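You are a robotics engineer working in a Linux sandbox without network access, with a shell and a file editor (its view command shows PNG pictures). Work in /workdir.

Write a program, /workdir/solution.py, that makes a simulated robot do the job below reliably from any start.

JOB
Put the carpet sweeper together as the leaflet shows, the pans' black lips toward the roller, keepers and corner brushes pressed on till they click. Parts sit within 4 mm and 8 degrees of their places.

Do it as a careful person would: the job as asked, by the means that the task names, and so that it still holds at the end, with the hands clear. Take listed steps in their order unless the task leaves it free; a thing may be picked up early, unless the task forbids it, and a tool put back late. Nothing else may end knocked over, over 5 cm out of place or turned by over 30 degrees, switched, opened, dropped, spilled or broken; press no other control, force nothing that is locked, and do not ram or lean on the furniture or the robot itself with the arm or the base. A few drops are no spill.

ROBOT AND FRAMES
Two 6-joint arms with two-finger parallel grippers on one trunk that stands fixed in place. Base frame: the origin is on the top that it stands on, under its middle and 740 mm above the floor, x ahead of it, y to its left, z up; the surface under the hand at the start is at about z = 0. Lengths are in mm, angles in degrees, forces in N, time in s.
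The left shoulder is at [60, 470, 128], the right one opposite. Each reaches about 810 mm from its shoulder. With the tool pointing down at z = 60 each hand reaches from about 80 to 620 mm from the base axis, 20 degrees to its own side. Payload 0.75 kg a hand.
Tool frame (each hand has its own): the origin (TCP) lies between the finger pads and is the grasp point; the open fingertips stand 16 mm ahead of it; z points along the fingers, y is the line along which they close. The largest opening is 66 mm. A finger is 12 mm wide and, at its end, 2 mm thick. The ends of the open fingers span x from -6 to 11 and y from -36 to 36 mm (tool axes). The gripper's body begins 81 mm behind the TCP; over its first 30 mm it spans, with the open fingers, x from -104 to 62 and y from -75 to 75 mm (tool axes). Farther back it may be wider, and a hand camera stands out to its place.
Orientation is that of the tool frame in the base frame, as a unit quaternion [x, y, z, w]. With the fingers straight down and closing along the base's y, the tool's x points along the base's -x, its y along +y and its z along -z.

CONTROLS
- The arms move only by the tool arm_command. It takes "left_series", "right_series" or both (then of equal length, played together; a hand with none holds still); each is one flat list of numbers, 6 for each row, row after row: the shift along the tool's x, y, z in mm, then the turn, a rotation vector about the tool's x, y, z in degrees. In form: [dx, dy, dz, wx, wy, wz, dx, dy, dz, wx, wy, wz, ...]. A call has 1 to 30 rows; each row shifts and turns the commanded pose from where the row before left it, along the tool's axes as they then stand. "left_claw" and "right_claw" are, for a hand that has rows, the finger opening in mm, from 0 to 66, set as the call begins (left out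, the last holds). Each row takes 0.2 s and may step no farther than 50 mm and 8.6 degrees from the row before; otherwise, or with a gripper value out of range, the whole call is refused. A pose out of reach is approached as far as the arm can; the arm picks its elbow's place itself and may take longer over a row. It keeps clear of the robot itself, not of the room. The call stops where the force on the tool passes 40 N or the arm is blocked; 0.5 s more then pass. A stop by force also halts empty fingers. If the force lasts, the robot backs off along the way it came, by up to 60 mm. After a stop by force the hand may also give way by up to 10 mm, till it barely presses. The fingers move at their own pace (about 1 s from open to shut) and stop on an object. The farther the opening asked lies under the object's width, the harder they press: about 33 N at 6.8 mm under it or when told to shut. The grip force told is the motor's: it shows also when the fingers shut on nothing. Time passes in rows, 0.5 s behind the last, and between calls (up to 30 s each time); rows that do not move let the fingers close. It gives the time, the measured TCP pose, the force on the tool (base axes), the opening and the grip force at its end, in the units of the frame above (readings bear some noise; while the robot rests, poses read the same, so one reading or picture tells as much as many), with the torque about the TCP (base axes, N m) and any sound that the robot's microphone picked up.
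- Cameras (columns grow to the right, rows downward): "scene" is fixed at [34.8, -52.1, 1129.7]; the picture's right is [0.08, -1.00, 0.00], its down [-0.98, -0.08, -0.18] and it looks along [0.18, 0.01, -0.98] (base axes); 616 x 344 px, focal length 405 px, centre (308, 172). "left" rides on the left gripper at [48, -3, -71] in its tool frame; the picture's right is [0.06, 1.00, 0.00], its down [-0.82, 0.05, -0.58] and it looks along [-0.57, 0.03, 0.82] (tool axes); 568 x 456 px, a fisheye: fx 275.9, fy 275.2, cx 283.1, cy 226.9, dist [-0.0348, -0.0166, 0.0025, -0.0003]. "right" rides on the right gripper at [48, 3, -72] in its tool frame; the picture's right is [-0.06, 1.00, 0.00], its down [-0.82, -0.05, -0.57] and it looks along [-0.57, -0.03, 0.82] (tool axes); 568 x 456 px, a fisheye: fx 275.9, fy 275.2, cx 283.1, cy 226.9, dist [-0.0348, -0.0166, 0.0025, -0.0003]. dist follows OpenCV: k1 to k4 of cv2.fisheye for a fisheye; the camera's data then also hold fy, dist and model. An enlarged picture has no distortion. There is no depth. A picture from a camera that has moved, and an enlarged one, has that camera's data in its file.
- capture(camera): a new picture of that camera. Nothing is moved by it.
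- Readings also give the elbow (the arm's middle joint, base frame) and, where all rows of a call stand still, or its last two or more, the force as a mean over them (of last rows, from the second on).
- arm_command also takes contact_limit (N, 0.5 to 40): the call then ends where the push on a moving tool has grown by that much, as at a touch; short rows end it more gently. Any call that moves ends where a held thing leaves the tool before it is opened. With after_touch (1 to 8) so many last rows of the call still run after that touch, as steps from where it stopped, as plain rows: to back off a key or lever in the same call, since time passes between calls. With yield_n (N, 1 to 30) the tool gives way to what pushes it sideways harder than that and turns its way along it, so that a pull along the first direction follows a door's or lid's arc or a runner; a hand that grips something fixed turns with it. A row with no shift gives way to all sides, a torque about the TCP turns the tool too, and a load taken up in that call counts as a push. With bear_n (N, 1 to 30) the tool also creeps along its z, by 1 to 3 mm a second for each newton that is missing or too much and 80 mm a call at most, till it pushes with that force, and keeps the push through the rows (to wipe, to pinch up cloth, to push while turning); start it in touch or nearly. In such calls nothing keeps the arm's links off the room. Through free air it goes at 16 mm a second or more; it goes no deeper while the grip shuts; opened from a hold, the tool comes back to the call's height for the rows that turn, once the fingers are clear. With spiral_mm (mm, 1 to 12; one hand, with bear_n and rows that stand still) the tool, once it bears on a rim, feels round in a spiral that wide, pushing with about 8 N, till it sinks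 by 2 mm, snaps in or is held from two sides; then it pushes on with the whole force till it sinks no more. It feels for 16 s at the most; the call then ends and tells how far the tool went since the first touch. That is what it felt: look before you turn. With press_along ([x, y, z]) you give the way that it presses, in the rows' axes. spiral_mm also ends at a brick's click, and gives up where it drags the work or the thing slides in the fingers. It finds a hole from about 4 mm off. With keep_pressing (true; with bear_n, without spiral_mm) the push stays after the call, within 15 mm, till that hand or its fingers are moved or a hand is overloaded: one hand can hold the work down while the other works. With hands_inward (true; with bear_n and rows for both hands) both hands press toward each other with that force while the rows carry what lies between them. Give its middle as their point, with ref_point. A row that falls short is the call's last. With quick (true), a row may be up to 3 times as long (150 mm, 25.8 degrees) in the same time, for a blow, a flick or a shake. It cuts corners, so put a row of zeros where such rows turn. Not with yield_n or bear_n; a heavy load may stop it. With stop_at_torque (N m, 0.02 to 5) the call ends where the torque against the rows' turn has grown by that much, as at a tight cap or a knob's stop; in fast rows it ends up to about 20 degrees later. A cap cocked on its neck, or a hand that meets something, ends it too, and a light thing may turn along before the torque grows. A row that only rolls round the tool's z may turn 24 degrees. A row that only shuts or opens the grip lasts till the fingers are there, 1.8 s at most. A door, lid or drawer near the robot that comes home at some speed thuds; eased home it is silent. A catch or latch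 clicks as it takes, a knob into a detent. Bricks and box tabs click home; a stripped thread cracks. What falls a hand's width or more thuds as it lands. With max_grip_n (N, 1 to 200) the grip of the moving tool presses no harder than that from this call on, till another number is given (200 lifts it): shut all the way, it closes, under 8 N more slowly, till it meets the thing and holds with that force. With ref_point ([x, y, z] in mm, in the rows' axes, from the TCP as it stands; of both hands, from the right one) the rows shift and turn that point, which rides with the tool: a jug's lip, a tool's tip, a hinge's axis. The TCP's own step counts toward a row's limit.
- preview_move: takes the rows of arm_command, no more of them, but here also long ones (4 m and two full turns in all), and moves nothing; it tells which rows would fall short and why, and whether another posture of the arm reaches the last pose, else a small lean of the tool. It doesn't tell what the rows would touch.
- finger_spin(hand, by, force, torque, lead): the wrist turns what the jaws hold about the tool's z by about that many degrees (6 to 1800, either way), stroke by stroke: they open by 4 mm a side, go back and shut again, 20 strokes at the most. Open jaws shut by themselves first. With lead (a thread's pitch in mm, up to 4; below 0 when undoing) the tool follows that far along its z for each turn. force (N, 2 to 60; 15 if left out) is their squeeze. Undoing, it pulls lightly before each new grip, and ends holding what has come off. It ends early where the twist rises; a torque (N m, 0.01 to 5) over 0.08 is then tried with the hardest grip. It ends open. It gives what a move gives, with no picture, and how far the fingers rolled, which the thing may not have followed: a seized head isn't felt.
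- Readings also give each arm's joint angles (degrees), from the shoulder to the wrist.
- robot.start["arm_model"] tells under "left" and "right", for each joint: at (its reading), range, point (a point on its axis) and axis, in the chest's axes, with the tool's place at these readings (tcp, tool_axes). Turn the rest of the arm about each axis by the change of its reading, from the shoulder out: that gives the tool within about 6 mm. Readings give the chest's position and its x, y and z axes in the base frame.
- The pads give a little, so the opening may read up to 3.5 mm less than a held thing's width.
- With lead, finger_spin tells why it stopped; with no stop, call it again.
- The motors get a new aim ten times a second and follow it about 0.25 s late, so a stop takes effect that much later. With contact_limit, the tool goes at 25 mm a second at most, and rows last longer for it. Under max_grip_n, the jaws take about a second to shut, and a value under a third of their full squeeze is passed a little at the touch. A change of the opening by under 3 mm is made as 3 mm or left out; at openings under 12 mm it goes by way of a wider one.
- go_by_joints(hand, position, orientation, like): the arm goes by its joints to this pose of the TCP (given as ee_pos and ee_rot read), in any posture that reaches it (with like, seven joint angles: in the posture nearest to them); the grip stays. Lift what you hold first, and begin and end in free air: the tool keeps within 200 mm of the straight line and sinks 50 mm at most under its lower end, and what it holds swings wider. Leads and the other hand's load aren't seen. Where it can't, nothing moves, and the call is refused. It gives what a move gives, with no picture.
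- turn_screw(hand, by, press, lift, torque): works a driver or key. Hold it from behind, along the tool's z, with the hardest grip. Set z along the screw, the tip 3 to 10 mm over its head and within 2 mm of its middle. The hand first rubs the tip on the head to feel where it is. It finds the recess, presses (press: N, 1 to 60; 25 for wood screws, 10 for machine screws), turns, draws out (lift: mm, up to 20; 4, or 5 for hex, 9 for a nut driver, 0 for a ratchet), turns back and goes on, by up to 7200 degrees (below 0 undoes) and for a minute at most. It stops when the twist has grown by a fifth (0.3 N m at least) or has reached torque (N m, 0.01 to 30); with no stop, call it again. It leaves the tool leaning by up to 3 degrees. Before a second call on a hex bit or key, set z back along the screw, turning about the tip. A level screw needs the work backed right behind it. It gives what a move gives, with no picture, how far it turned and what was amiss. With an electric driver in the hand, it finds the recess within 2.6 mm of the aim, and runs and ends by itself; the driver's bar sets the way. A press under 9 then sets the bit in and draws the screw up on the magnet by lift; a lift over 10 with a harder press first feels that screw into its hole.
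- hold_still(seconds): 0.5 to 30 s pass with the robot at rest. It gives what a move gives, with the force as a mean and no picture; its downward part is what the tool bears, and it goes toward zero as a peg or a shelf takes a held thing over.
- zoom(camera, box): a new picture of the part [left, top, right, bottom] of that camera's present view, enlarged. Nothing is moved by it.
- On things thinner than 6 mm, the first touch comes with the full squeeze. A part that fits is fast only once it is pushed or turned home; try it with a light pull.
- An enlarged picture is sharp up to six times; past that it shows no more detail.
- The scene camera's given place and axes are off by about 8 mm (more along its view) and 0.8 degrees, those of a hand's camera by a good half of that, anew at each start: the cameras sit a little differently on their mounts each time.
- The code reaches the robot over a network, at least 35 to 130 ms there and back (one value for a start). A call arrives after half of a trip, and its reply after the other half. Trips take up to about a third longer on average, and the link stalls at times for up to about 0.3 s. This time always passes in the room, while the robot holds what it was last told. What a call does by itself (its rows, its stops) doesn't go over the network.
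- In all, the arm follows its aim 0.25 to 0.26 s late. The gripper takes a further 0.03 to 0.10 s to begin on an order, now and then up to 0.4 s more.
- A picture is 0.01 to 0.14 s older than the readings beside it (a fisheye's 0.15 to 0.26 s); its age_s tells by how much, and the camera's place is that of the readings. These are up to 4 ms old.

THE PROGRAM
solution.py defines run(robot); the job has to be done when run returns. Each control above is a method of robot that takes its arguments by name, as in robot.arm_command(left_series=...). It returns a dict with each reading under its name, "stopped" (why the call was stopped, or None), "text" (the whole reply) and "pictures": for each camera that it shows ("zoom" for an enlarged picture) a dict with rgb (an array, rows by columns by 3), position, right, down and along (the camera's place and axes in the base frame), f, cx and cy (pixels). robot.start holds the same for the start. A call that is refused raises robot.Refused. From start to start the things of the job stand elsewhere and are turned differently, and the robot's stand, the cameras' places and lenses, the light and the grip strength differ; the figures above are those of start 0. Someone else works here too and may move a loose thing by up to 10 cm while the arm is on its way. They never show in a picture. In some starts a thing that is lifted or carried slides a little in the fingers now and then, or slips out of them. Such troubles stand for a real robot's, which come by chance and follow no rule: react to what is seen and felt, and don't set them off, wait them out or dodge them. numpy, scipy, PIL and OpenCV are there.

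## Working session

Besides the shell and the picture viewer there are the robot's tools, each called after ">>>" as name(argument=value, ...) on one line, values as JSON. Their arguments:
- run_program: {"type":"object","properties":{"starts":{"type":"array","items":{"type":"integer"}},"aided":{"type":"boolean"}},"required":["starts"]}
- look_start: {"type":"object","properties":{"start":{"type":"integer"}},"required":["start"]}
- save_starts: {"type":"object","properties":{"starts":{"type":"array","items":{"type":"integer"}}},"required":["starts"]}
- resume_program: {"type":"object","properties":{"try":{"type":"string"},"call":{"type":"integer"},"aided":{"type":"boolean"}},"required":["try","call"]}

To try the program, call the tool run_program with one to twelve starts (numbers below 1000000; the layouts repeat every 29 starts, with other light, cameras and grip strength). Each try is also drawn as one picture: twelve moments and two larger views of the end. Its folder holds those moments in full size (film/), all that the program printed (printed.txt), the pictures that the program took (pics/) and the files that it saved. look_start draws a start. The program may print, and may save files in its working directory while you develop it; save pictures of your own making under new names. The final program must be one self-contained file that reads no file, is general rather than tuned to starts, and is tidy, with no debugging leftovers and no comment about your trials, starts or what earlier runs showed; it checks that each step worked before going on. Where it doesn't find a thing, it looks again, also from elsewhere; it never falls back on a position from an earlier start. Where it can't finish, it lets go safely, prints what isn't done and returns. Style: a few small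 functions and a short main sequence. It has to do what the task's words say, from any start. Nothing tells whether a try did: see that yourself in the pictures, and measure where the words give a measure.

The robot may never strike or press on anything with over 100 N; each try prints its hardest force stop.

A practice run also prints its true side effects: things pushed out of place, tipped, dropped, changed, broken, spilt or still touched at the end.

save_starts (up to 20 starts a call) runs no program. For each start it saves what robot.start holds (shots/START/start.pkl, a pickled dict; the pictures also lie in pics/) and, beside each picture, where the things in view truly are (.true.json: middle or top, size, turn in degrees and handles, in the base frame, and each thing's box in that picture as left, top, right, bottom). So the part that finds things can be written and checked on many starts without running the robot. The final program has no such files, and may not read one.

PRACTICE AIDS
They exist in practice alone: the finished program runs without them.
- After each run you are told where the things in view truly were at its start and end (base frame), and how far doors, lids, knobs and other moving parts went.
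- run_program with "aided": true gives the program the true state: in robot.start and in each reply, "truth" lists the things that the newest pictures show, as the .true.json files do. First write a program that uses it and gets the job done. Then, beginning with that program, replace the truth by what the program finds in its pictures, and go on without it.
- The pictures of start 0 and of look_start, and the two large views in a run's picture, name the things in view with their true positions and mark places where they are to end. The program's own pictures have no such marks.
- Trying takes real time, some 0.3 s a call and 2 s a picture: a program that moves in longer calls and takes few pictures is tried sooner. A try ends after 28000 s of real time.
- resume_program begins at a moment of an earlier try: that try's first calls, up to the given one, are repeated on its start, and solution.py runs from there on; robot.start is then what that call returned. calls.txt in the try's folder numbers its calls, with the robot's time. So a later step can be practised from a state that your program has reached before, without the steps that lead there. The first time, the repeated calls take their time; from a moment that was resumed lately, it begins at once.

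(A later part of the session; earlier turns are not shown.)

```bash
cd /workdir; ls dev runs | head -100; wc -l dev/p*_*.py; cat solution.py
```

```text
dev:
__pycache__
aid.py
base0.py
build.sh
col.py
ed.py
exp.py
fits.py
hooks.py
kin0.py
lay.py
lib.py
m_f.py
m_h.py
m_h2.py
m_h3.py
m_p.py
m_q.py
meas.py
mont.py
p1_geom.py
p2_shapes.py
p3_vision.py
p4_kin.py
p5_arm.py
p6_cal.py
p7_find.py
p8_plan.py
p9_job.py
rect0.py
refit.py
t1.py
t10.py
t11.py
t12.py
t13.py
t14.py
t15.py
t16.py
t17.py
t18.py
t19.py
t2.py
t3.py
t4.py
t5.py
t6.py
t7.py
t8.py
t9.py
viz.py

runs:
002_start1
004_start0
005_start0
006_start0
007_start0
008_start0
008_start1
008_start8
009_start1
009_start8
010_start1
010_start8
011_start1
011_start8
012_start1
013_start1
013_start8
014_start1
014_start8
015_start0
015_start28
015_start3
016_start0
017_start1
018_start0
018_start1
  141 dev/p1_geom.py
  127 dev/p2_shapes.py
  243 dev/p3_vision.py
   72 dev/p4_kin.py
  135 dev/p5_arm.py
   79 dev/p6_cal.py
   79 dev/p7_find.py
   81 dev/p8_plan.py
  160 dev/p9_job.py
 1117 total
import sys; sys.path.insert(0,'/workdir/dev')
import hooks,lib,aid,traceback
from lib import *
lib.DEBUG=1
def run(robot):
    robot=hooks.install(lib,robot); bench=Bench(robot)
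    try:
        calibrate(bench); views=survey(bench); aid.aided_parts(bench,robot.start['truth'],views)
        for kind in KINDS:
            for seat in range(len(kind.seats)):
                for k in range(3):
                    print(kind.name,seat,robot.n)
                    leg=plan(bench,kind,seat,[p for p in bench.parts if p.kind is kind and p.seat is None])
                    arm=bench.use(leg.side); held=pick(bench,arm,leg); place(bench,arm,leg,held)
                    if leg.final: leg.part.seat=seat; break
        bench.use(None)
    except Exception: traceback.print_exc()
    hooks.save(H=bench.housing,arms={h:(a.offsets,a.mount,a.camera) for h,a in bench.arms.items()})
```

```bash
cd /workdir/dev; cat p1_geom.py p2_shapes.py
```

```text
import collections
import dataclasses
import functools
import itertools

import cv2
import numpy as np
from scipy import ndimage
from scipy.optimize import least_squares
from scipy.spatial import ConvexHull
from scipy.spatial.transform import Rotation

RNG = np.random.default_rng(0)
UP = np.array([0.0, 0.0, 1.0])


# ---------------------------------------------------------------- poses (4 x 4; mm, degrees)

def frame(p=(0, 0, 0), R=None):
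    T = np.eye(4)
    T[:3, 3] = p
    if R is not None:
        T[:3, :3] = R
    return T


def turn(x=0.0, y=0.0, z=0.0):
    return frame(R=Rotation.from_rotvec([x, y, z], degrees=True).as_matrix())


def shift(x=0.0, y=0.0, z=0.0):
    return frame((x, y, z))


def step(v):
    """The pose change made of a shift and a rotation vector."""
    return shift(*v[:3]) @ turn(*v[3:])


def unstep(T):
    return np.r_[T[:3, 3], Rotation.from_matrix(T[:3, :3]).as_rotvec(degrees=True)]


def inv(T):
    return frame(-T[:3, :3].T @ T[:3, 3], T[:3, :3].T)


def apply(T, points):
    return np.asarray(points, float) @ T[:3, :3].T + T[:3, 3]


def norm(v):
    return np.linalg.norm(v, axis=-1)


def unit(v):
    return v / np.maximum(norm(v), 1e-9)[..., None]


def heading(v):
    return np.degrees(np.arctan2(v[1], v[0]))


def wrap(angle, period=360.0):
    return (angle + period / 2) % period - period / 2


# ---------------------------------------------------------------- shapes made of convex solids

def box(xs, ys, zs):
    return np.array(list(itertools.product(xs, ys, zs)), float)


def rod(axis, profile, sides=24):
    """A solid of revolution; the profile lists (place along the axis, radius)."""
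    angles = np.arange(sides) * 2 * np.pi / sides
    points = [(r * np.cos(a), r * np.sin(a), h) for h, r in profile for a in angles]
    return np.roll(points, axis + 1, axis=1)


def mirrored(*solids):
    """Each solid in all four quadrants (once where it is symmetric itself)."""
    found = {}
    for points, sx, sy in itertools.product(solids, (1, -1), (1, -1)):
        copy = points * [sx, sy, 1]
        found[frozenset(map(tuple, copy.round(3)))] = copy
    return list(found.values())


class Shape:
    """Solids by colour, with points along their edges to be matched in pictures."""

    def __init__(self, spacing=3.0, **solids):
        planes, edges, self.solids = [], [], []
        self.paints = np.array([colour for colour, group in solids.items() for _ in group])
        for colour, group in solids.items():
            for points in group:
                hull = ConvexHull(points)
                planes.append(np.unique(hull.equations.round(5), axis=0))
                edges += [(*e, colour) for e in self.edges_of(hull, spacing)]
                self.solids.append(points)
        self.planes = np.vstack(planes)
        self.first = np.cumsum([0] + [len(p) for p in planes[:-1]])
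        self.p, self.t, self.a, self.b, self.colour = map(np.array, zip(*edges))
        p, a, b = self.p, self.a, self.b
        inward_a, inward_b = unit(a * (a * b).sum(1)[:, None] - b), unit(b * (a * b).sum(1)[:, None] - a)
        self.keep(~self.contains(p + 0.1 * a + 0.3 * inward_a) & ~self.contains(p + 0.1 * b + 0.3 * inward_b))

    def keep(self, which):
        self.p, self.t, self.a, self.b, self.colour = (v[which] for v in (self.p, self.t, self.a, self.b, self.colour))
        self.sharp = (self.a * self.b).sum(1) < 0.9

    @staticmethod
    def edges_of(hull, spacing):
        for i, j in zip(np.repeat(np.arange(len(hull.simplices)), 3), hull.neighbors.ravel()):
            a, b = hull.equations[i, :3], hull.equations[j, :3]
            if i < j and a @ b < 0.9999:
                p, q = hull.points[np.intersect1d(hull.simplices[i], hull.simplices[j])]
                n = max(1, int(norm(q - p) / spacing))
                for f in (np.arange(n) + 0.5) / n:
                    yield p + f * (q - p), unit(q - p), a, b

    def distance(self, points):
        """Roughly how far points lie outside the shape (below 0 inside)."""
        height = points @ self.planes[:, :3].T + self.planes[:, 3]
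        return np.maximum.reduceat(height, self.first, axis=1).min(1)

    def contains(self, points):
        return self.distance(points) < 0

    def hides(self, points, eye, margin=0.0, colours=None):
        """Whether the shape (or what it has of each point's colour) stands between the eye and the points."""
        h0 = (points + 0.6 * unit(eye - points)) @ self.planes[:, :3].T + self.planes[:, 3] - margin
        h1 = self.planes[:, :3] @ eye + self.planes[:, 3] - margin
        slope = h1 - h0
        slope[np.abs(slope) < 1e-9] = 1e-9
        cross = -h0 / slope
        enter = np.maximum.reduceat(np.where(slope < 0, cross, 0), self.first, axis=1)
        leave = np.minimum.reduceat(np.where(slope > 0, cross, 1), self.first, axis=1)
        crossed = np.maximum(enter, 0) < np.minimum(leave, 1)
        return (crossed if colours is None else crossed & (colours[:, None] == self.paints)).any(1)


# ---------------------------------------------------------------- the things (z up; origin: see each)

def tooth(x0, x1, ys, z0, bevel0=1.4, bevel1=1.4):
    """A piece of the housing's wall between two slots with bevelled mouths."""
    return np.vstack([box((x0, x1), ys, (z0, 41.4)), box((x0 + bevel0, x1 - bevel1), ys, (44,))])


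def make_housing():
    """Origin on the table under its middle; x along the rails, y along the roller."""
    rail, wall = (84, 96), (126, 130)
    return Shape(4.0, red=mirrored(
        box((-110, 110), (-130, 130), (0, 4)), box((105.5, 110), (-126, 126), (4, 43.6)),
        box((-110, 110), wall, (4, 33)), tooth(-48.4, 48.4, wall, 33), tooth(55.6, 110, wall, 33, bevel1=0),
        box((-105.5, 105.5), rail, (4, 25.6)), box((-27, 27), rail, (25.6, 34.8)), box((33, 105.5), rail, (25.6, 33)),
        tooth(3.6, 27, rail, 34.8), tooth(33, 48.4, rail, 33), tooth(55.6, 76.8, rail, 33),
        tooth(83.4, 105.5, rail, 33, bevel1=0),
        box((76.8, 83.4), (84, 86.6), (33, 42.2)), box((76.8, 83.4), (93.5, 96), (33, 42.2)),
        box((82.5, 105.5), (96, 126), (4, 37.1)), rod(2, [(37.1, 3.5), (45.9, 3.5), (47.3, 2.3)], 8) + [92.5, 111, 0]),
        rubber=mirrored(box((110, 114), (-120, 120), (8, 20))))


HOUSING = make_housing()

# The robot's mast and the feet of its arms.
FIXTURES = [rod(2, [(0, radius), (height, radius)]) + [x, y, 0] for x, y, radius, height in (
    (0, 0, 48, 25), (0, 0, 28, 900), (60, 470, 108, 25), (60, 470, 78, 200), (60, -470, 108, 25), (60, -470, 78, 200))]

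# In the tool's axes, with the gripper shut: the end of one finger, all of it, and the body with its camera.
FINGER_END = np.vstack([box((-1.7, 8.6), (0.1, 0.2), (16,)), box((-13.9, 16), (3.2, 15), (-20,))])
FINGER = Shape(6.0, dark=[np.vstack([FINGER_END, box((-26, 33), (4, 29), (-55,))])])
BODY = Shape(30.0, dark=[box((-22, 27), (-80, 80), (-107, -76)), box((38, 66), (-14, 14), (-100, -71)),
                         box((-120, -60), (-30, 30), (-150, -100))])
FINGERTIPS = np.array([3.5, 0, 16])
MIRROR = np.diag([1.0, -1.0, 1.0, 1.0])
OPEN = 66.0


@functools.cache
def hand_points(opening):
    finger = np.vstack([FINGER.p, FINGER_END]) + [0, opening / 2, 0]
    return np.vstack([finger, finger * [1, -1, 1], BODY.p, *BODY.solids])


Grip = collections.namedtuple("Grip", "tool width cost")


def grips(across, width, height, slides=(0,), leans=range(-50, 51, 10), cost=0.0):
    """Ways to hold a part from above between two faces that look along its x or y, the fingertips at a height.

    The hand may lean about the line of its jaws, and slide towards its camera."""
    first = 90 if across == "x" else 0
    return [Grip(turn(z=yaw) @ turn(y=180) @ shift(slide, 0, -height - 5 * abs(np.sin(np.radians(lean))))
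                 @ turn(y=lean) @ shift(*-FINGERTIPS), width, cost)
            for yaw in (first, first + 180) for slide in slides for lean in leans]


@dataclasses.dataclass(eq=False)
class Kind:
    """A kind of part. Its origin is its middle, its long side lies along y, and z is up when it is fitted."""
    name: str
    shape: Shape
    colour: str  # the colour, length and width of the patch that it makes from above
    length: tuple
    width: tuple
    seats: list  # where it belongs, in the housing's axes
    depth: float  # how far above its seat it first meets the housing
    grips: list
    rests: list  # how it may stand or lie
    round_about: int = None  # the axis about which it is round
    reversible: bool = True  # whether a half turn about z leaves it the same
    stands: bool = True  # whether it stays upright on a table
    studs: tuple = ()  # where to press on it to make it click

    def __post_init__(self):
        self.turns = np.array([turn(z=a) for a in (0, 180)[:1 + self.reversible]])
        self.free = np.ones(3)
        if self.round_about:
            self.free[self.round_about] = 0.02
            spins = [turn(*a * np.eye(3)[self.round_about]) for a in range(0, 360, 15)]
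            self.turns = np.array([a @ b for a in self.turns for b in spins])
        self.rests = [shift(z=-apply(r, np.vstack(self.shape.solids))[:, 2].min()) @ r for r in self.rests]

    def spread(self, pose, moves, turns):
        """How far a pose may be off, put from the axes in which the pose is given into the part's own."""
        share = pose[:3, :3] ** 2
        return np.r_[moves @ share, turns @ share * self.free]


UPRIGHT, ON_SIDES, CORNERS = [np.eye(4)], [turn(y=90), turn(y=-90)], list(itertools.product((1, -1), (-1, 1)))

ROLLER = Kind(
    "roller", Shape(steel=[rod(1, [(-82, 9.5), (82, 9.5)]), rod(1, [(-95, 3), (95, 3)], 12)],
                    bristles=[rod(1, [(-77.5, 20.7), (77.5, 20.7)])]),
    "dark", (140, 215), (28, 65), [shift(z=37.8)], 9.2, grips("x", 42, -9, slides=(28,)), UPRIGHT, round_about=1)
COMB = Kind(
    "comb", Shape(yellow=[box((-2.5, 2.5), (-95, 95), (-7.7, 9.2)), box((-2.5, 2.5), (-15, 15), (9.2, 24.5)),
                          box((-1.75, 1.75), (-80, 80), (-24.5, -7.7))]),
    "yellow", (130, 230), (2, 65), [shift(x, 0, 35.2) for x in (30, -30)], 16.5,
    grips("x", 5, 12.5) + grips("y", 30, 15, leans=(-45, 45), cost=4), UPRIGHT + ON_SIDES, stands=False)
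PAN = Kind(
    "pan", Shape(white=[box((-31, 31), (-82.5, 82.5), (8.5, 11.5)), box((-3.8, 3.8), (-24.5, 24.5), (11.5, 26)),
                        box((28, 31), (-82.5, 82.5), (-26, 8.5)), box((-31, 28), (79, 82.5), (-25, 8.5)),
                        box((-31, 28), (-82.5, -79), (-25, 8.5))],
                 dark=[box((-29.7, -20), (-80, 80), (11.5, 11.9))]),
    "white", (130, 215), (35, 85), [turn(z=a) @ shift(73, 0, 30) for a in (0, 180)], 40, grips("x", 7.6, 15),
    [turn(), turn(z=180)], reversible=False)
BRUSH = Kind(
    "corner brush", Shape(1.5, olive=[rod(2, [(-11.5, 11), (2.5, 11)]), rod(2, [(2.5, 10), (11.5, 11.3)])]),
    "olive", (14, 48), (11, 36), [shift(92.5 * x, 111 * y, 48.6) for x, y in CORNERS], 10.2, grips("x", 22, -2.5),
    UPRIGHT + [turn(z=a) @ turn(x=90) for a in range(0, 360, 45)], round_about=2, reversible=False,
    studs=[(0, 0, 11.5)])
WHEEL = Kind(
    "wheel", Shape(2.0, dark=[rod(1, [(-7, 23.5), (-5.5, 25), (5.5, 25), (7, 23.5)])],
                   white=[rod(1, [(-7.5, 17), (7.5, 17)]), rod(1, [(-13.5, 5), (-11.5, 7), (11.5, 7), (13.5, 5)], 12)],
                   steel=[rod(1, [(-21, 3), (21, 3)], 12)]),
    "dark", (35, 75), (8, 62), [shift(52 * x, 111 * y, 36) for x, y in CORNERS], 15,
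    grips("y", 14, 13, leans=(0,)) + grips("x", 50, -4, cost=3),
    [turn(z=90), turn()] + [turn(z=a) @ turn(x=56) for a in range(0, 360, 45)], round_about=1)
KEEPER = Kind(
    "keeper", Shape(blue=[box((-6, 6), (-88, 88), (-2.1, 2.8)), box((-5.75, 5.75), (-16, 16), (2.8, 11.5))]
                    + mirrored(rod(2, [(-11.5, 2.9), (-2.1, 2.9)], 12) + [0, 80, 0])),
    "blue", (110, 220), (4, 42), [shift(0, y, 46.1) @ turn(z=90) for y in (90, -90)], 9.4,
    grips("x", 11.5, 4) + [g._replace(tool=shift(z=7.5) @ g.tool) for g in grips(
        "y", 32, -3, leans=(-90, -45, 45, 90), cost=2)], UPRIGHT + ON_SIDES, studs=[(0, y, 2.8) for y in (-76, 76)])
KINDS = [ROLLER, COMB, PAN, BRUSH, WHEEL, KEEPER]  # in the leaflet's order
```

```bash
cd /workdir/dev; cat p3_vision.py p4_kin.py
```

```text
# ---------------------------------------------------------------- pictures

GAMMA = 1.0
WOOD = np.array([0.14, -0.23])  # log red / green and log blue / green of the table top


def ramp(x, low, high):
    return np.clip((x - low) / (high - low), 0, 1)


class Picture:
    """Maps of how much each pixel has of a colour; the table's wood tells the colour cast."""

    def __init__(self, rgb):
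        self.smooth = cv2.GaussianBlur(rgb.astype(np.float32), (0, 0), 0.8)
        log = np.log(self.smooth + 4)
        a, b, self.light = log[..., 0] - log[..., 1], log[..., 2] - log[..., 1], log[..., 1]
        wood = (self.light > 4.6) & (self.smooth.max(2) < 250) & (a > 0) & (a < 0.3) & (b < -0.12) & (b > -0.45)
        self.a, self.b, self.cast, self.maps, self.wood_share = a, b, np.zeros(2), {}, wood.mean()
        if wood.any():
            self.balance(np.array([np.median(a[wood]), np.median(b[wood])]) - WOOD)

    def balance(self, cast):
        self.a += self.cast[0] - cast[0]
        self.b += self.cast[1] - cast[1]
        self.cast = cast

    def colour(self, name):
        if name not in self.maps:
            self.maps[name] = self.colour_map(name).astype(np.float32)
        return self.maps[name]

    def colour_map(self, name):
        a, b, light = self.a, self.b, self.light
        if name == "red":
            return ramp(a + 0.6 * b, 0.08, 0.3)
        if name == "yellow":
            return ramp(-b - 0.8 * a, 0.2, 0.4) * ramp(light, 4.0, 4.5) * ramp(a, -0.15, -0.05)
        if name == "blue":
            return ramp(b - a, 0.3, 0.6)
        if name == "olive":
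            return ramp(-b - 1.5 * a, 0.12, 0.32) * ramp(-b, 0, 0.1)
        if name == "white":
            return ramp(light, 4.6, 5.5) * ramp(np.hypot(a, b), 0.2, 0.1)
        if name == "wood":
            return ramp(np.hypot(a - WOOD[0], b - WOOD[1]), 0.16, 0.08) * ramp(light, 4.2, 4.6)
        if name == "bristles":
            return cv2.morphologyEx(self.colour("dark"), cv2.MORPH_CLOSE, np.ones((7, 7)))
        return ramp(light, 5.0, 3.9) * ramp(a, 0.5, 0.25)


class View(Picture):
    """A picture with its camera; `hidden` lists what is known to stand in the way."""

    def __init__(self, picture):
        super().__init__(picture["rgb"])
        self.rgb, self.tone, self.hidden = picture["rgb"], (self.smooth + 25) ** GAMMA / GAMMA, []
        self.size = np.array(self.rgb.shape[1::-1])
        self.f = np.array([picture["f"], picture.get("fy", picture["f"])])
        self.centre = np.array([picture["cx"], picture["cy"]]) - 0.5
        self.dist = picture.get("dist")
        u, _, v = np.linalg.svd(np.array([picture["right"], picture["down"], picture["along"]]).T)
        self.pose = frame(picture["position"], u @ v)

    def project(self, points):
        """Pixels of points given in the camera's own axes."""
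        if self.dist is None:
            return points[:, :2] / np.maximum(points[:, 2:], 1) * self.f + self.centre
        r = np.maximum(norm(points[:, :2]), 1e-9)
        angle = np.arctan2(r, points[:, 2])
        bent = np.minimum(angle, 1.4)
        radius = angle * np.polyval([*self.dist[::-1], 1], bent ** 2)
        return points[:, :2] * (radius / r)[:, None] * self.f + self.centre

    def pixels(self, points):
        return self.project(apply(inv(self.pose), points))

    def rays(self, pixels):
        """Directions in the base frame in which pixels look."""
        xy = (np.asarray(pixels, float) - self.centre) / self.f
        if self.dist is None:
            return unit(np.c_[xy, np.ones(len(xy))]) @ self.pose[:3, :3].T
        angle = radius = norm(xy)
        for _ in range(6):
            angle = radius / np.polyval([*self.dist[::-1], 1], np.minimum(angle, 1.4) ** 2)
        return np.c_[unit(xy) * np.sin(angle)[:, None], np.cos(angle)] @ self.pose[:3, :3].T

    def on_level(self, pixels, z):
        rays, eye = self.rays(pixels), self.pose[:3, 3]
        return eye + rays * ((z - eye[2]) / np.minimum(rays[:, 2], -1e-3))[:, None]

    def shows(self, pixels, border=4):
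        inside = ((pixels > border) & (pixels < self.size - 1 - border)).all(1)
        return inside if self.dist is None else inside & (norm(pixels - self.centre) < 280 - border)


def sample(image, pixels):
    pixels = pixels.astype(np.float32)
    return cv2.remap(image, pixels[..., 0], pixels[..., 1], cv2.INTER_LINEAR, borderMode=cv2.BORDER_REPLICATE)


# ---------------------------------------------------------------- fitting a shape to pictures

class Edges:
    """Those edge points of a shape at a pose that a view shows, and how they move with the pose."""

    def __init__(self, shape, pose, view, others):
        self.view = view
        eye = apply(inv(pose), view.pose[:3, 3])
        sight = unit(eye - shape.p)
        face_a, face_b = (sight * shape.a).sum(1), (sight * shape.b).sum(1)
        keep = np.where(shape.sharp, np.maximum(face_a, face_b) > 0.08, face_a * face_b < 0)
        keep &= view.shows(view.pixels(apply(pose, shape.p)))
        i = np.flatnonzero(keep)
        i = i[::len(i) // 900 + 1]
        i = i[~shape.hides(shape.p[i], eye)]
        for other, at, margin in others + view.hidden:
            i = i[~other.hides(apply(inv(at) @ pose, shape.p[i]), apply(inv(at), view.pose[:3, 3]), margin)]
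        self.points, self.colour = shape.p[i], shape.colour[i]
        self.crease = np.minimum(face_a[i], face_b[i]) > 0.08
        up = pose[2, :3]
        a_leads = np.where(self.crease, (shape.a[i] - shape.b[i]) @ up > 0, face_a[i] > face_b[i])[:, None]
        main, second = np.where(a_leads, shape.a[i], shape.b[i]), np.where(a_leads, shape.b[i], shape.a[i])
        self.lit = self.crease & ((main - second) @ up > 0.45)
        outward = unit(np.cross(shape.t[i], sight[i]))
        along_main = main * (main * second).sum(1)[:, None] - second
        outward *= -np.sign((outward * along_main).sum(1))[:, None]
        self.outline = ~shape.hides(self.points + 1.5 * outward - 400 * sight[i], eye, colours=self.colour)
        self.fuzz = np.where(self.colour == "bristles", 4, 1)
        self.trust = min(1, 100 / max(len(i), 1)) / self.fuzz ** 2
        self.move(pose)
        along = unit(view.pixels(apply(pose, self.points + 0.1 * shape.t[i])) - self.px)
        self.normal = along[:, ::-1] * [1, -1]
        out = view.pixels(apply(pose, self.points + 0.1 * outward)) - self.px
        self.normal *= np.sign((self.normal * out).sum(1))[:, None]

    def move(self, pose):
        to_camera = inv(self.view.pose) @ pose
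        self.px = self.view.project(apply(to_camera, self.points))
        moved = [self.view.project(apply(to_camera @ nudge, self.points)) for nudge in NUDGES]
        self.flow = (np.stack(moved, -1) - self.px[..., None]) / 0.01

    def across(self):
        return np.einsum("nk,nkj->nj", self.normal, self.flow)

    def outline_score(self, changes, blur):
        """For each change of pose, how well the shape's colours end along its outline."""
        total = np.zeros(len(changes))
        chosen = np.flatnonzero(self.outline)
        chosen = chosen[::len(chosen) // 150 + 1]
        for name in set(self.colour[chosen]) - {"rubber", "steel"}:
            i = chosen[self.colour[chosen] == name]
            key = name, blur
            if key not in self.view.maps:
                self.view.maps[key] = cv2.GaussianBlur(self.view.colour(name), (0, 0), blur)
            px = self.px[i] + np.einsum("nkj,mj->mnk", self.flow[i], changes, optimize=True)
            gap = self.normal[i] * blur
            total += (sample(self.view.maps[key], px - gap) - sample(self.view.maps[key], px + gap)).sum(1)
        return total / max(len(chosen), 1)

    def find_steps(self, reach):
        """Along each normal: where the picture changes as that edge would make it, and how clearly."""
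        self.offsets = np.arange(-reach - 2, reach + 2.1, 0.5)
        line = self.px[:, None] + self.normal[:, None] * self.offsets[:, None]
        side = self.normal[:, None, ::-1] * [1.5, -1.5]
        tone = sum(sample(self.view.tone, line + k * side) for k in (-1, 0, 1)) / 3
        change = np.gradient(tone, axis=1) * 2
        rise, steep = norm(change), norm(change / tone / GAMMA)
        member = np.ones_like(steep)
        for name in set(self.colour) - {"rubber", "steel"}:
            member[self.colour == name] = sample(self.view.colour(name), line[self.colour == name])
        inner, outer = np.roll(member, 3, 1), np.roll(member, -3, 1)
        weight = steep / (steep + 0.06) * ramp(steep, 0.015, 0.035) * (0.3 + 0.7 * ramp(inner, 0, 0.6))
        weight *= np.where(self.outline[:, None] & (inner < outer - 0.05), 0.2, 1)
        weight *= np.where(self.lit[:, None] & (change.sum(2) > 0), 0.3, 1)
        before, after = np.roll(rise, 1, 1), np.roll(rise, -1, 1)
        self.weight = weight * (rise >= before) * (rise > after) * (np.abs(self.offsets) <= reach)
        self.place = self.offsets + 0.25 * (before - after) / np.minimum(before - 2 * rise + after, -1e-6)

    def step_score(self, changes, blur):
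        near = np.exp(-0.5 * ((self.offsets[:, None] - self.offsets) / blur) ** 2).astype(np.float32)
        i = np.arange(len(self.px))[::len(self.px) // 300 + 1]
        table = (self.weight[i, None, :] * near).max(2) / self.fuzz[i, None] ** 2
        index = np.rint((changes @ self.across()[i].T - self.offsets[0]) * 2).astype(int)
        return table[np.arange(len(i)), index.clip(0, len(self.offsets) - 1)].mean(1)

    def nearest_steps(self, change, width):
        miss = (self.place - (self.across() @ change)[:, None]) / self.fuzz[:, None]
        weight = self.weight * np.exp(-0.5 * (miss / width) ** 2)
        rows, best = np.arange(len(miss)), weight.argmax(1)
        return self.place[rows, best], weight[rows, best]


NUDGES = [step(0.01 * v) for v in np.eye(6)]


def search(score, edge_sets, mean, spread, prior, blurs):
    """Narrows a cloud of pose changes down on the best score; the picture is blurred to match the cloud."""
    across = np.vstack([e.across() for e in edge_sets])
    cov = np.diag(spread ** 2)
    for _ in range(8):
        cloud = RNG.multivariate_normal(mean, cov, 500, method="eigh")
        width = np.sqrt(np.median(np.einsum("ni,ij,nj->n", across, cov, across)))
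        blur = min(blurs, key=lambda b: abs(np.log(2.5 * b / max(width, 0.1))))
        value = sum(score(e, cloud, blur) for e in edge_sets) - 0.004 * (((cloud - prior[0]) / prior[1]) ** 2).sum(1)
        best = cloud[np.argsort(-value)[:40]]
        mean, cov = best.mean(0), 0.85 * np.cov(best.T) + 0.15 * cov
    return mean


def fit(shape, guess, spread, views, others=(), rough=True):
    """The pose near the guess at which the shape matches the views, and the share of its edges that are found.

    The spread tells how far the guess may be off, along and about the shape's axes."""
    spread, others, pose = np.asarray(spread, float), list(others), guess

    def look():
        return [e for e in (Edges(shape, pose, view, others) for view in views) if len(e.px) >= 8]

    for scale in (1.0, 0.4) if rough else ():
        sets = [e for e in look() if e.outline.sum() >= 8]
        if sets:
            prior = unstep(inv(pose) @ guess), spread
            pose = pose @ step(search(Edges.outline_score, sets, np.zeros(6), scale * spread, prior, (1.5, 3, 6, 12)))
    for reach in (7, 3):
        sets = look()
        if not sets:
            return guess, 0.0
        for e in sets:
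            e.find_steps(reach)
        back, change = unstep(inv(pose) @ guess), np.zeros(6)
        across = np.vstack([e.across() for e in sets])
        if reach > 3:
            cloud = np.minimum(spread, 2.5 / np.sqrt((across ** 2).mean(0) + 1e-9))
            change = search(Edges.step_score, sets, change, cloud, (back, spread), (0.7, 1.2, 2))
        for width in (1.5, 1.2, 1.0, 0.8, 0.8):
            place, weight = map(np.concatenate, zip(*[e.nearest_steps(change, width) for e in sets]))
            weighted = across.T * weight * np.concatenate([e.trust for e in sets])
            change = np.linalg.solve(weighted @ across + np.diag(spread ** -2), weighted @ place + back / spread ** 2)
        pose = pose @ step(change)
    return pose, float((weight > 0.15).sum() / max(len(weight), 20))


# ---------------------------------------------------------------- the arms' geometry

SIDE = {"left": 1, "right": -1}
UPPER, FORE, HAND = np.array([59.5, 0, 300.0]), 300.0, 199.7
LIMITS = np.array([[-170, -100, 22, -170, 12, -170], [170, 68, 174, 170, 122, 170]])


def shoulder(side):
    return np.array([60.0, 470.0 * SIDE[side], 128.0])


def links(side, q):
    """The frames behind each of the six joints; the last one is the tool's."""
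    T, frames = frame(shoulder(side)), []
    for move in (turn(z=q[0]), turn(y=q[1]), frame(UPPER) @ turn(y=q[2]), shift(z=FORE) @ turn(z=q[3]),
                 turn(y=q[4]), turn(z=q[5]) @ shift(z=HAND)):
        T = T @ move
        frames.append(T)
    return frames


def forward(side, q):
    return links(side, q)[-1]


def wrist_from_shoulder(side, tools):
    return tools[..., :3, 3] - HAND * tools[..., :3, 2] - shoulder(side)


def joints_for(side, tools):
    """The joint angles (elbow up) for tool poses; the arm is stretched if a pose lies too far out."""
    x, y, z = np.moveaxis(wrist_from_shoulder(side, tools), -1, 0)
    out, upper, crank = np.hypot(x, y), norm(UPPER), np.arctan2(UPPER[0], UPPER[2])
    bend = np.arccos(np.clip((out ** 2 + z ** 2 - upper ** 2 - FORE ** 2) / (2 * upper * FORE), -1, 1))
    slope = np.arctan2(out, z) - np.arctan2(FORE * np.sin(bend), upper + FORE * np.cos(bend)) + bend
    swing = np.arctan2(y, x)
    along = np.stack([np.cos(swing) * np.sin(slope), np.sin(swing) * np.sin(slope), np.cos(slope)], -1)
    across = np.stack([-np.sin(swing), np.cos(swing), 0 * swing], -1)
    R = np.stack([np.cross(across, along), across, along], -2) @ tools[..., :3, :3]
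    return np.degrees(np.stack([swing, slope - bend - crank, bend + crank, np.arctan2(R[..., 1, 2], R[..., 0, 2]),
                                np.arccos(R[..., 2, 2].clip(-1, 1)), np.arctan2(R[..., 2, 1], -R[..., 2, 0])], -1))


def strain(side, tools):
    """How ill an arm is suited to work at tool poses: 0 is easy, 100 and more is out of the question."""
    q = joints_for(side, tools)
    reach = norm(wrist_from_shoulder(side, tools) + 40 * UP)
    elbow = UPPER[0] * np.cos(np.radians(q[..., 1])) + UPPER[2] * np.sin(np.radians(q[..., 1]))
    overhang = np.maximum(elbow * np.sin(np.radians(q[..., 0])) * SIDE[side], -elbow / 2) * (elbow < 0)
    room = np.minimum(q - LIMITS[0], LIMITS[1] - q).min(-1)
    return (3 * ramp(reach, 520, 590) ** 2 + ramp(room, 20, 5) + ramp(overhang, 0, 50)
            + 100 * ((reach > 590) | (room < 5) | (overhang > 50)))


def within_reach(side, tool, reach=580):
    """The pose, drawn back towards the shoulder as far as the arm needs it."""
    while norm(wrist := wrist_from_shoulder(side, tool)) > reach:
        tool = shift(*-3 * unit(wrist[:2])) @ tool
    return tool


def downward(p, yaw=0.0, pitch=0.0, roll=0.0):
    """A tool pose with the fingers down; at yaw 0 the camera is on the robot's side of them."""
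    return frame(p) @ turn(z=yaw) @ turn(y=180) @ turn(y=pitch) @ turn(x=roll)


def facing(side, target, depth, lean=0.0, sway=0.0, spin=0.0):
    """A tool pose from which the hand's camera sees a point."""
    pose = frame(target) @ turn(z=heading(target - shoulder(side))) @ turn(y=180 - lean) @ turn(x=sway) @ turn(z=spin)
    return within_reach(side, pose @ shift(-15, 0, -depth), 560)
```

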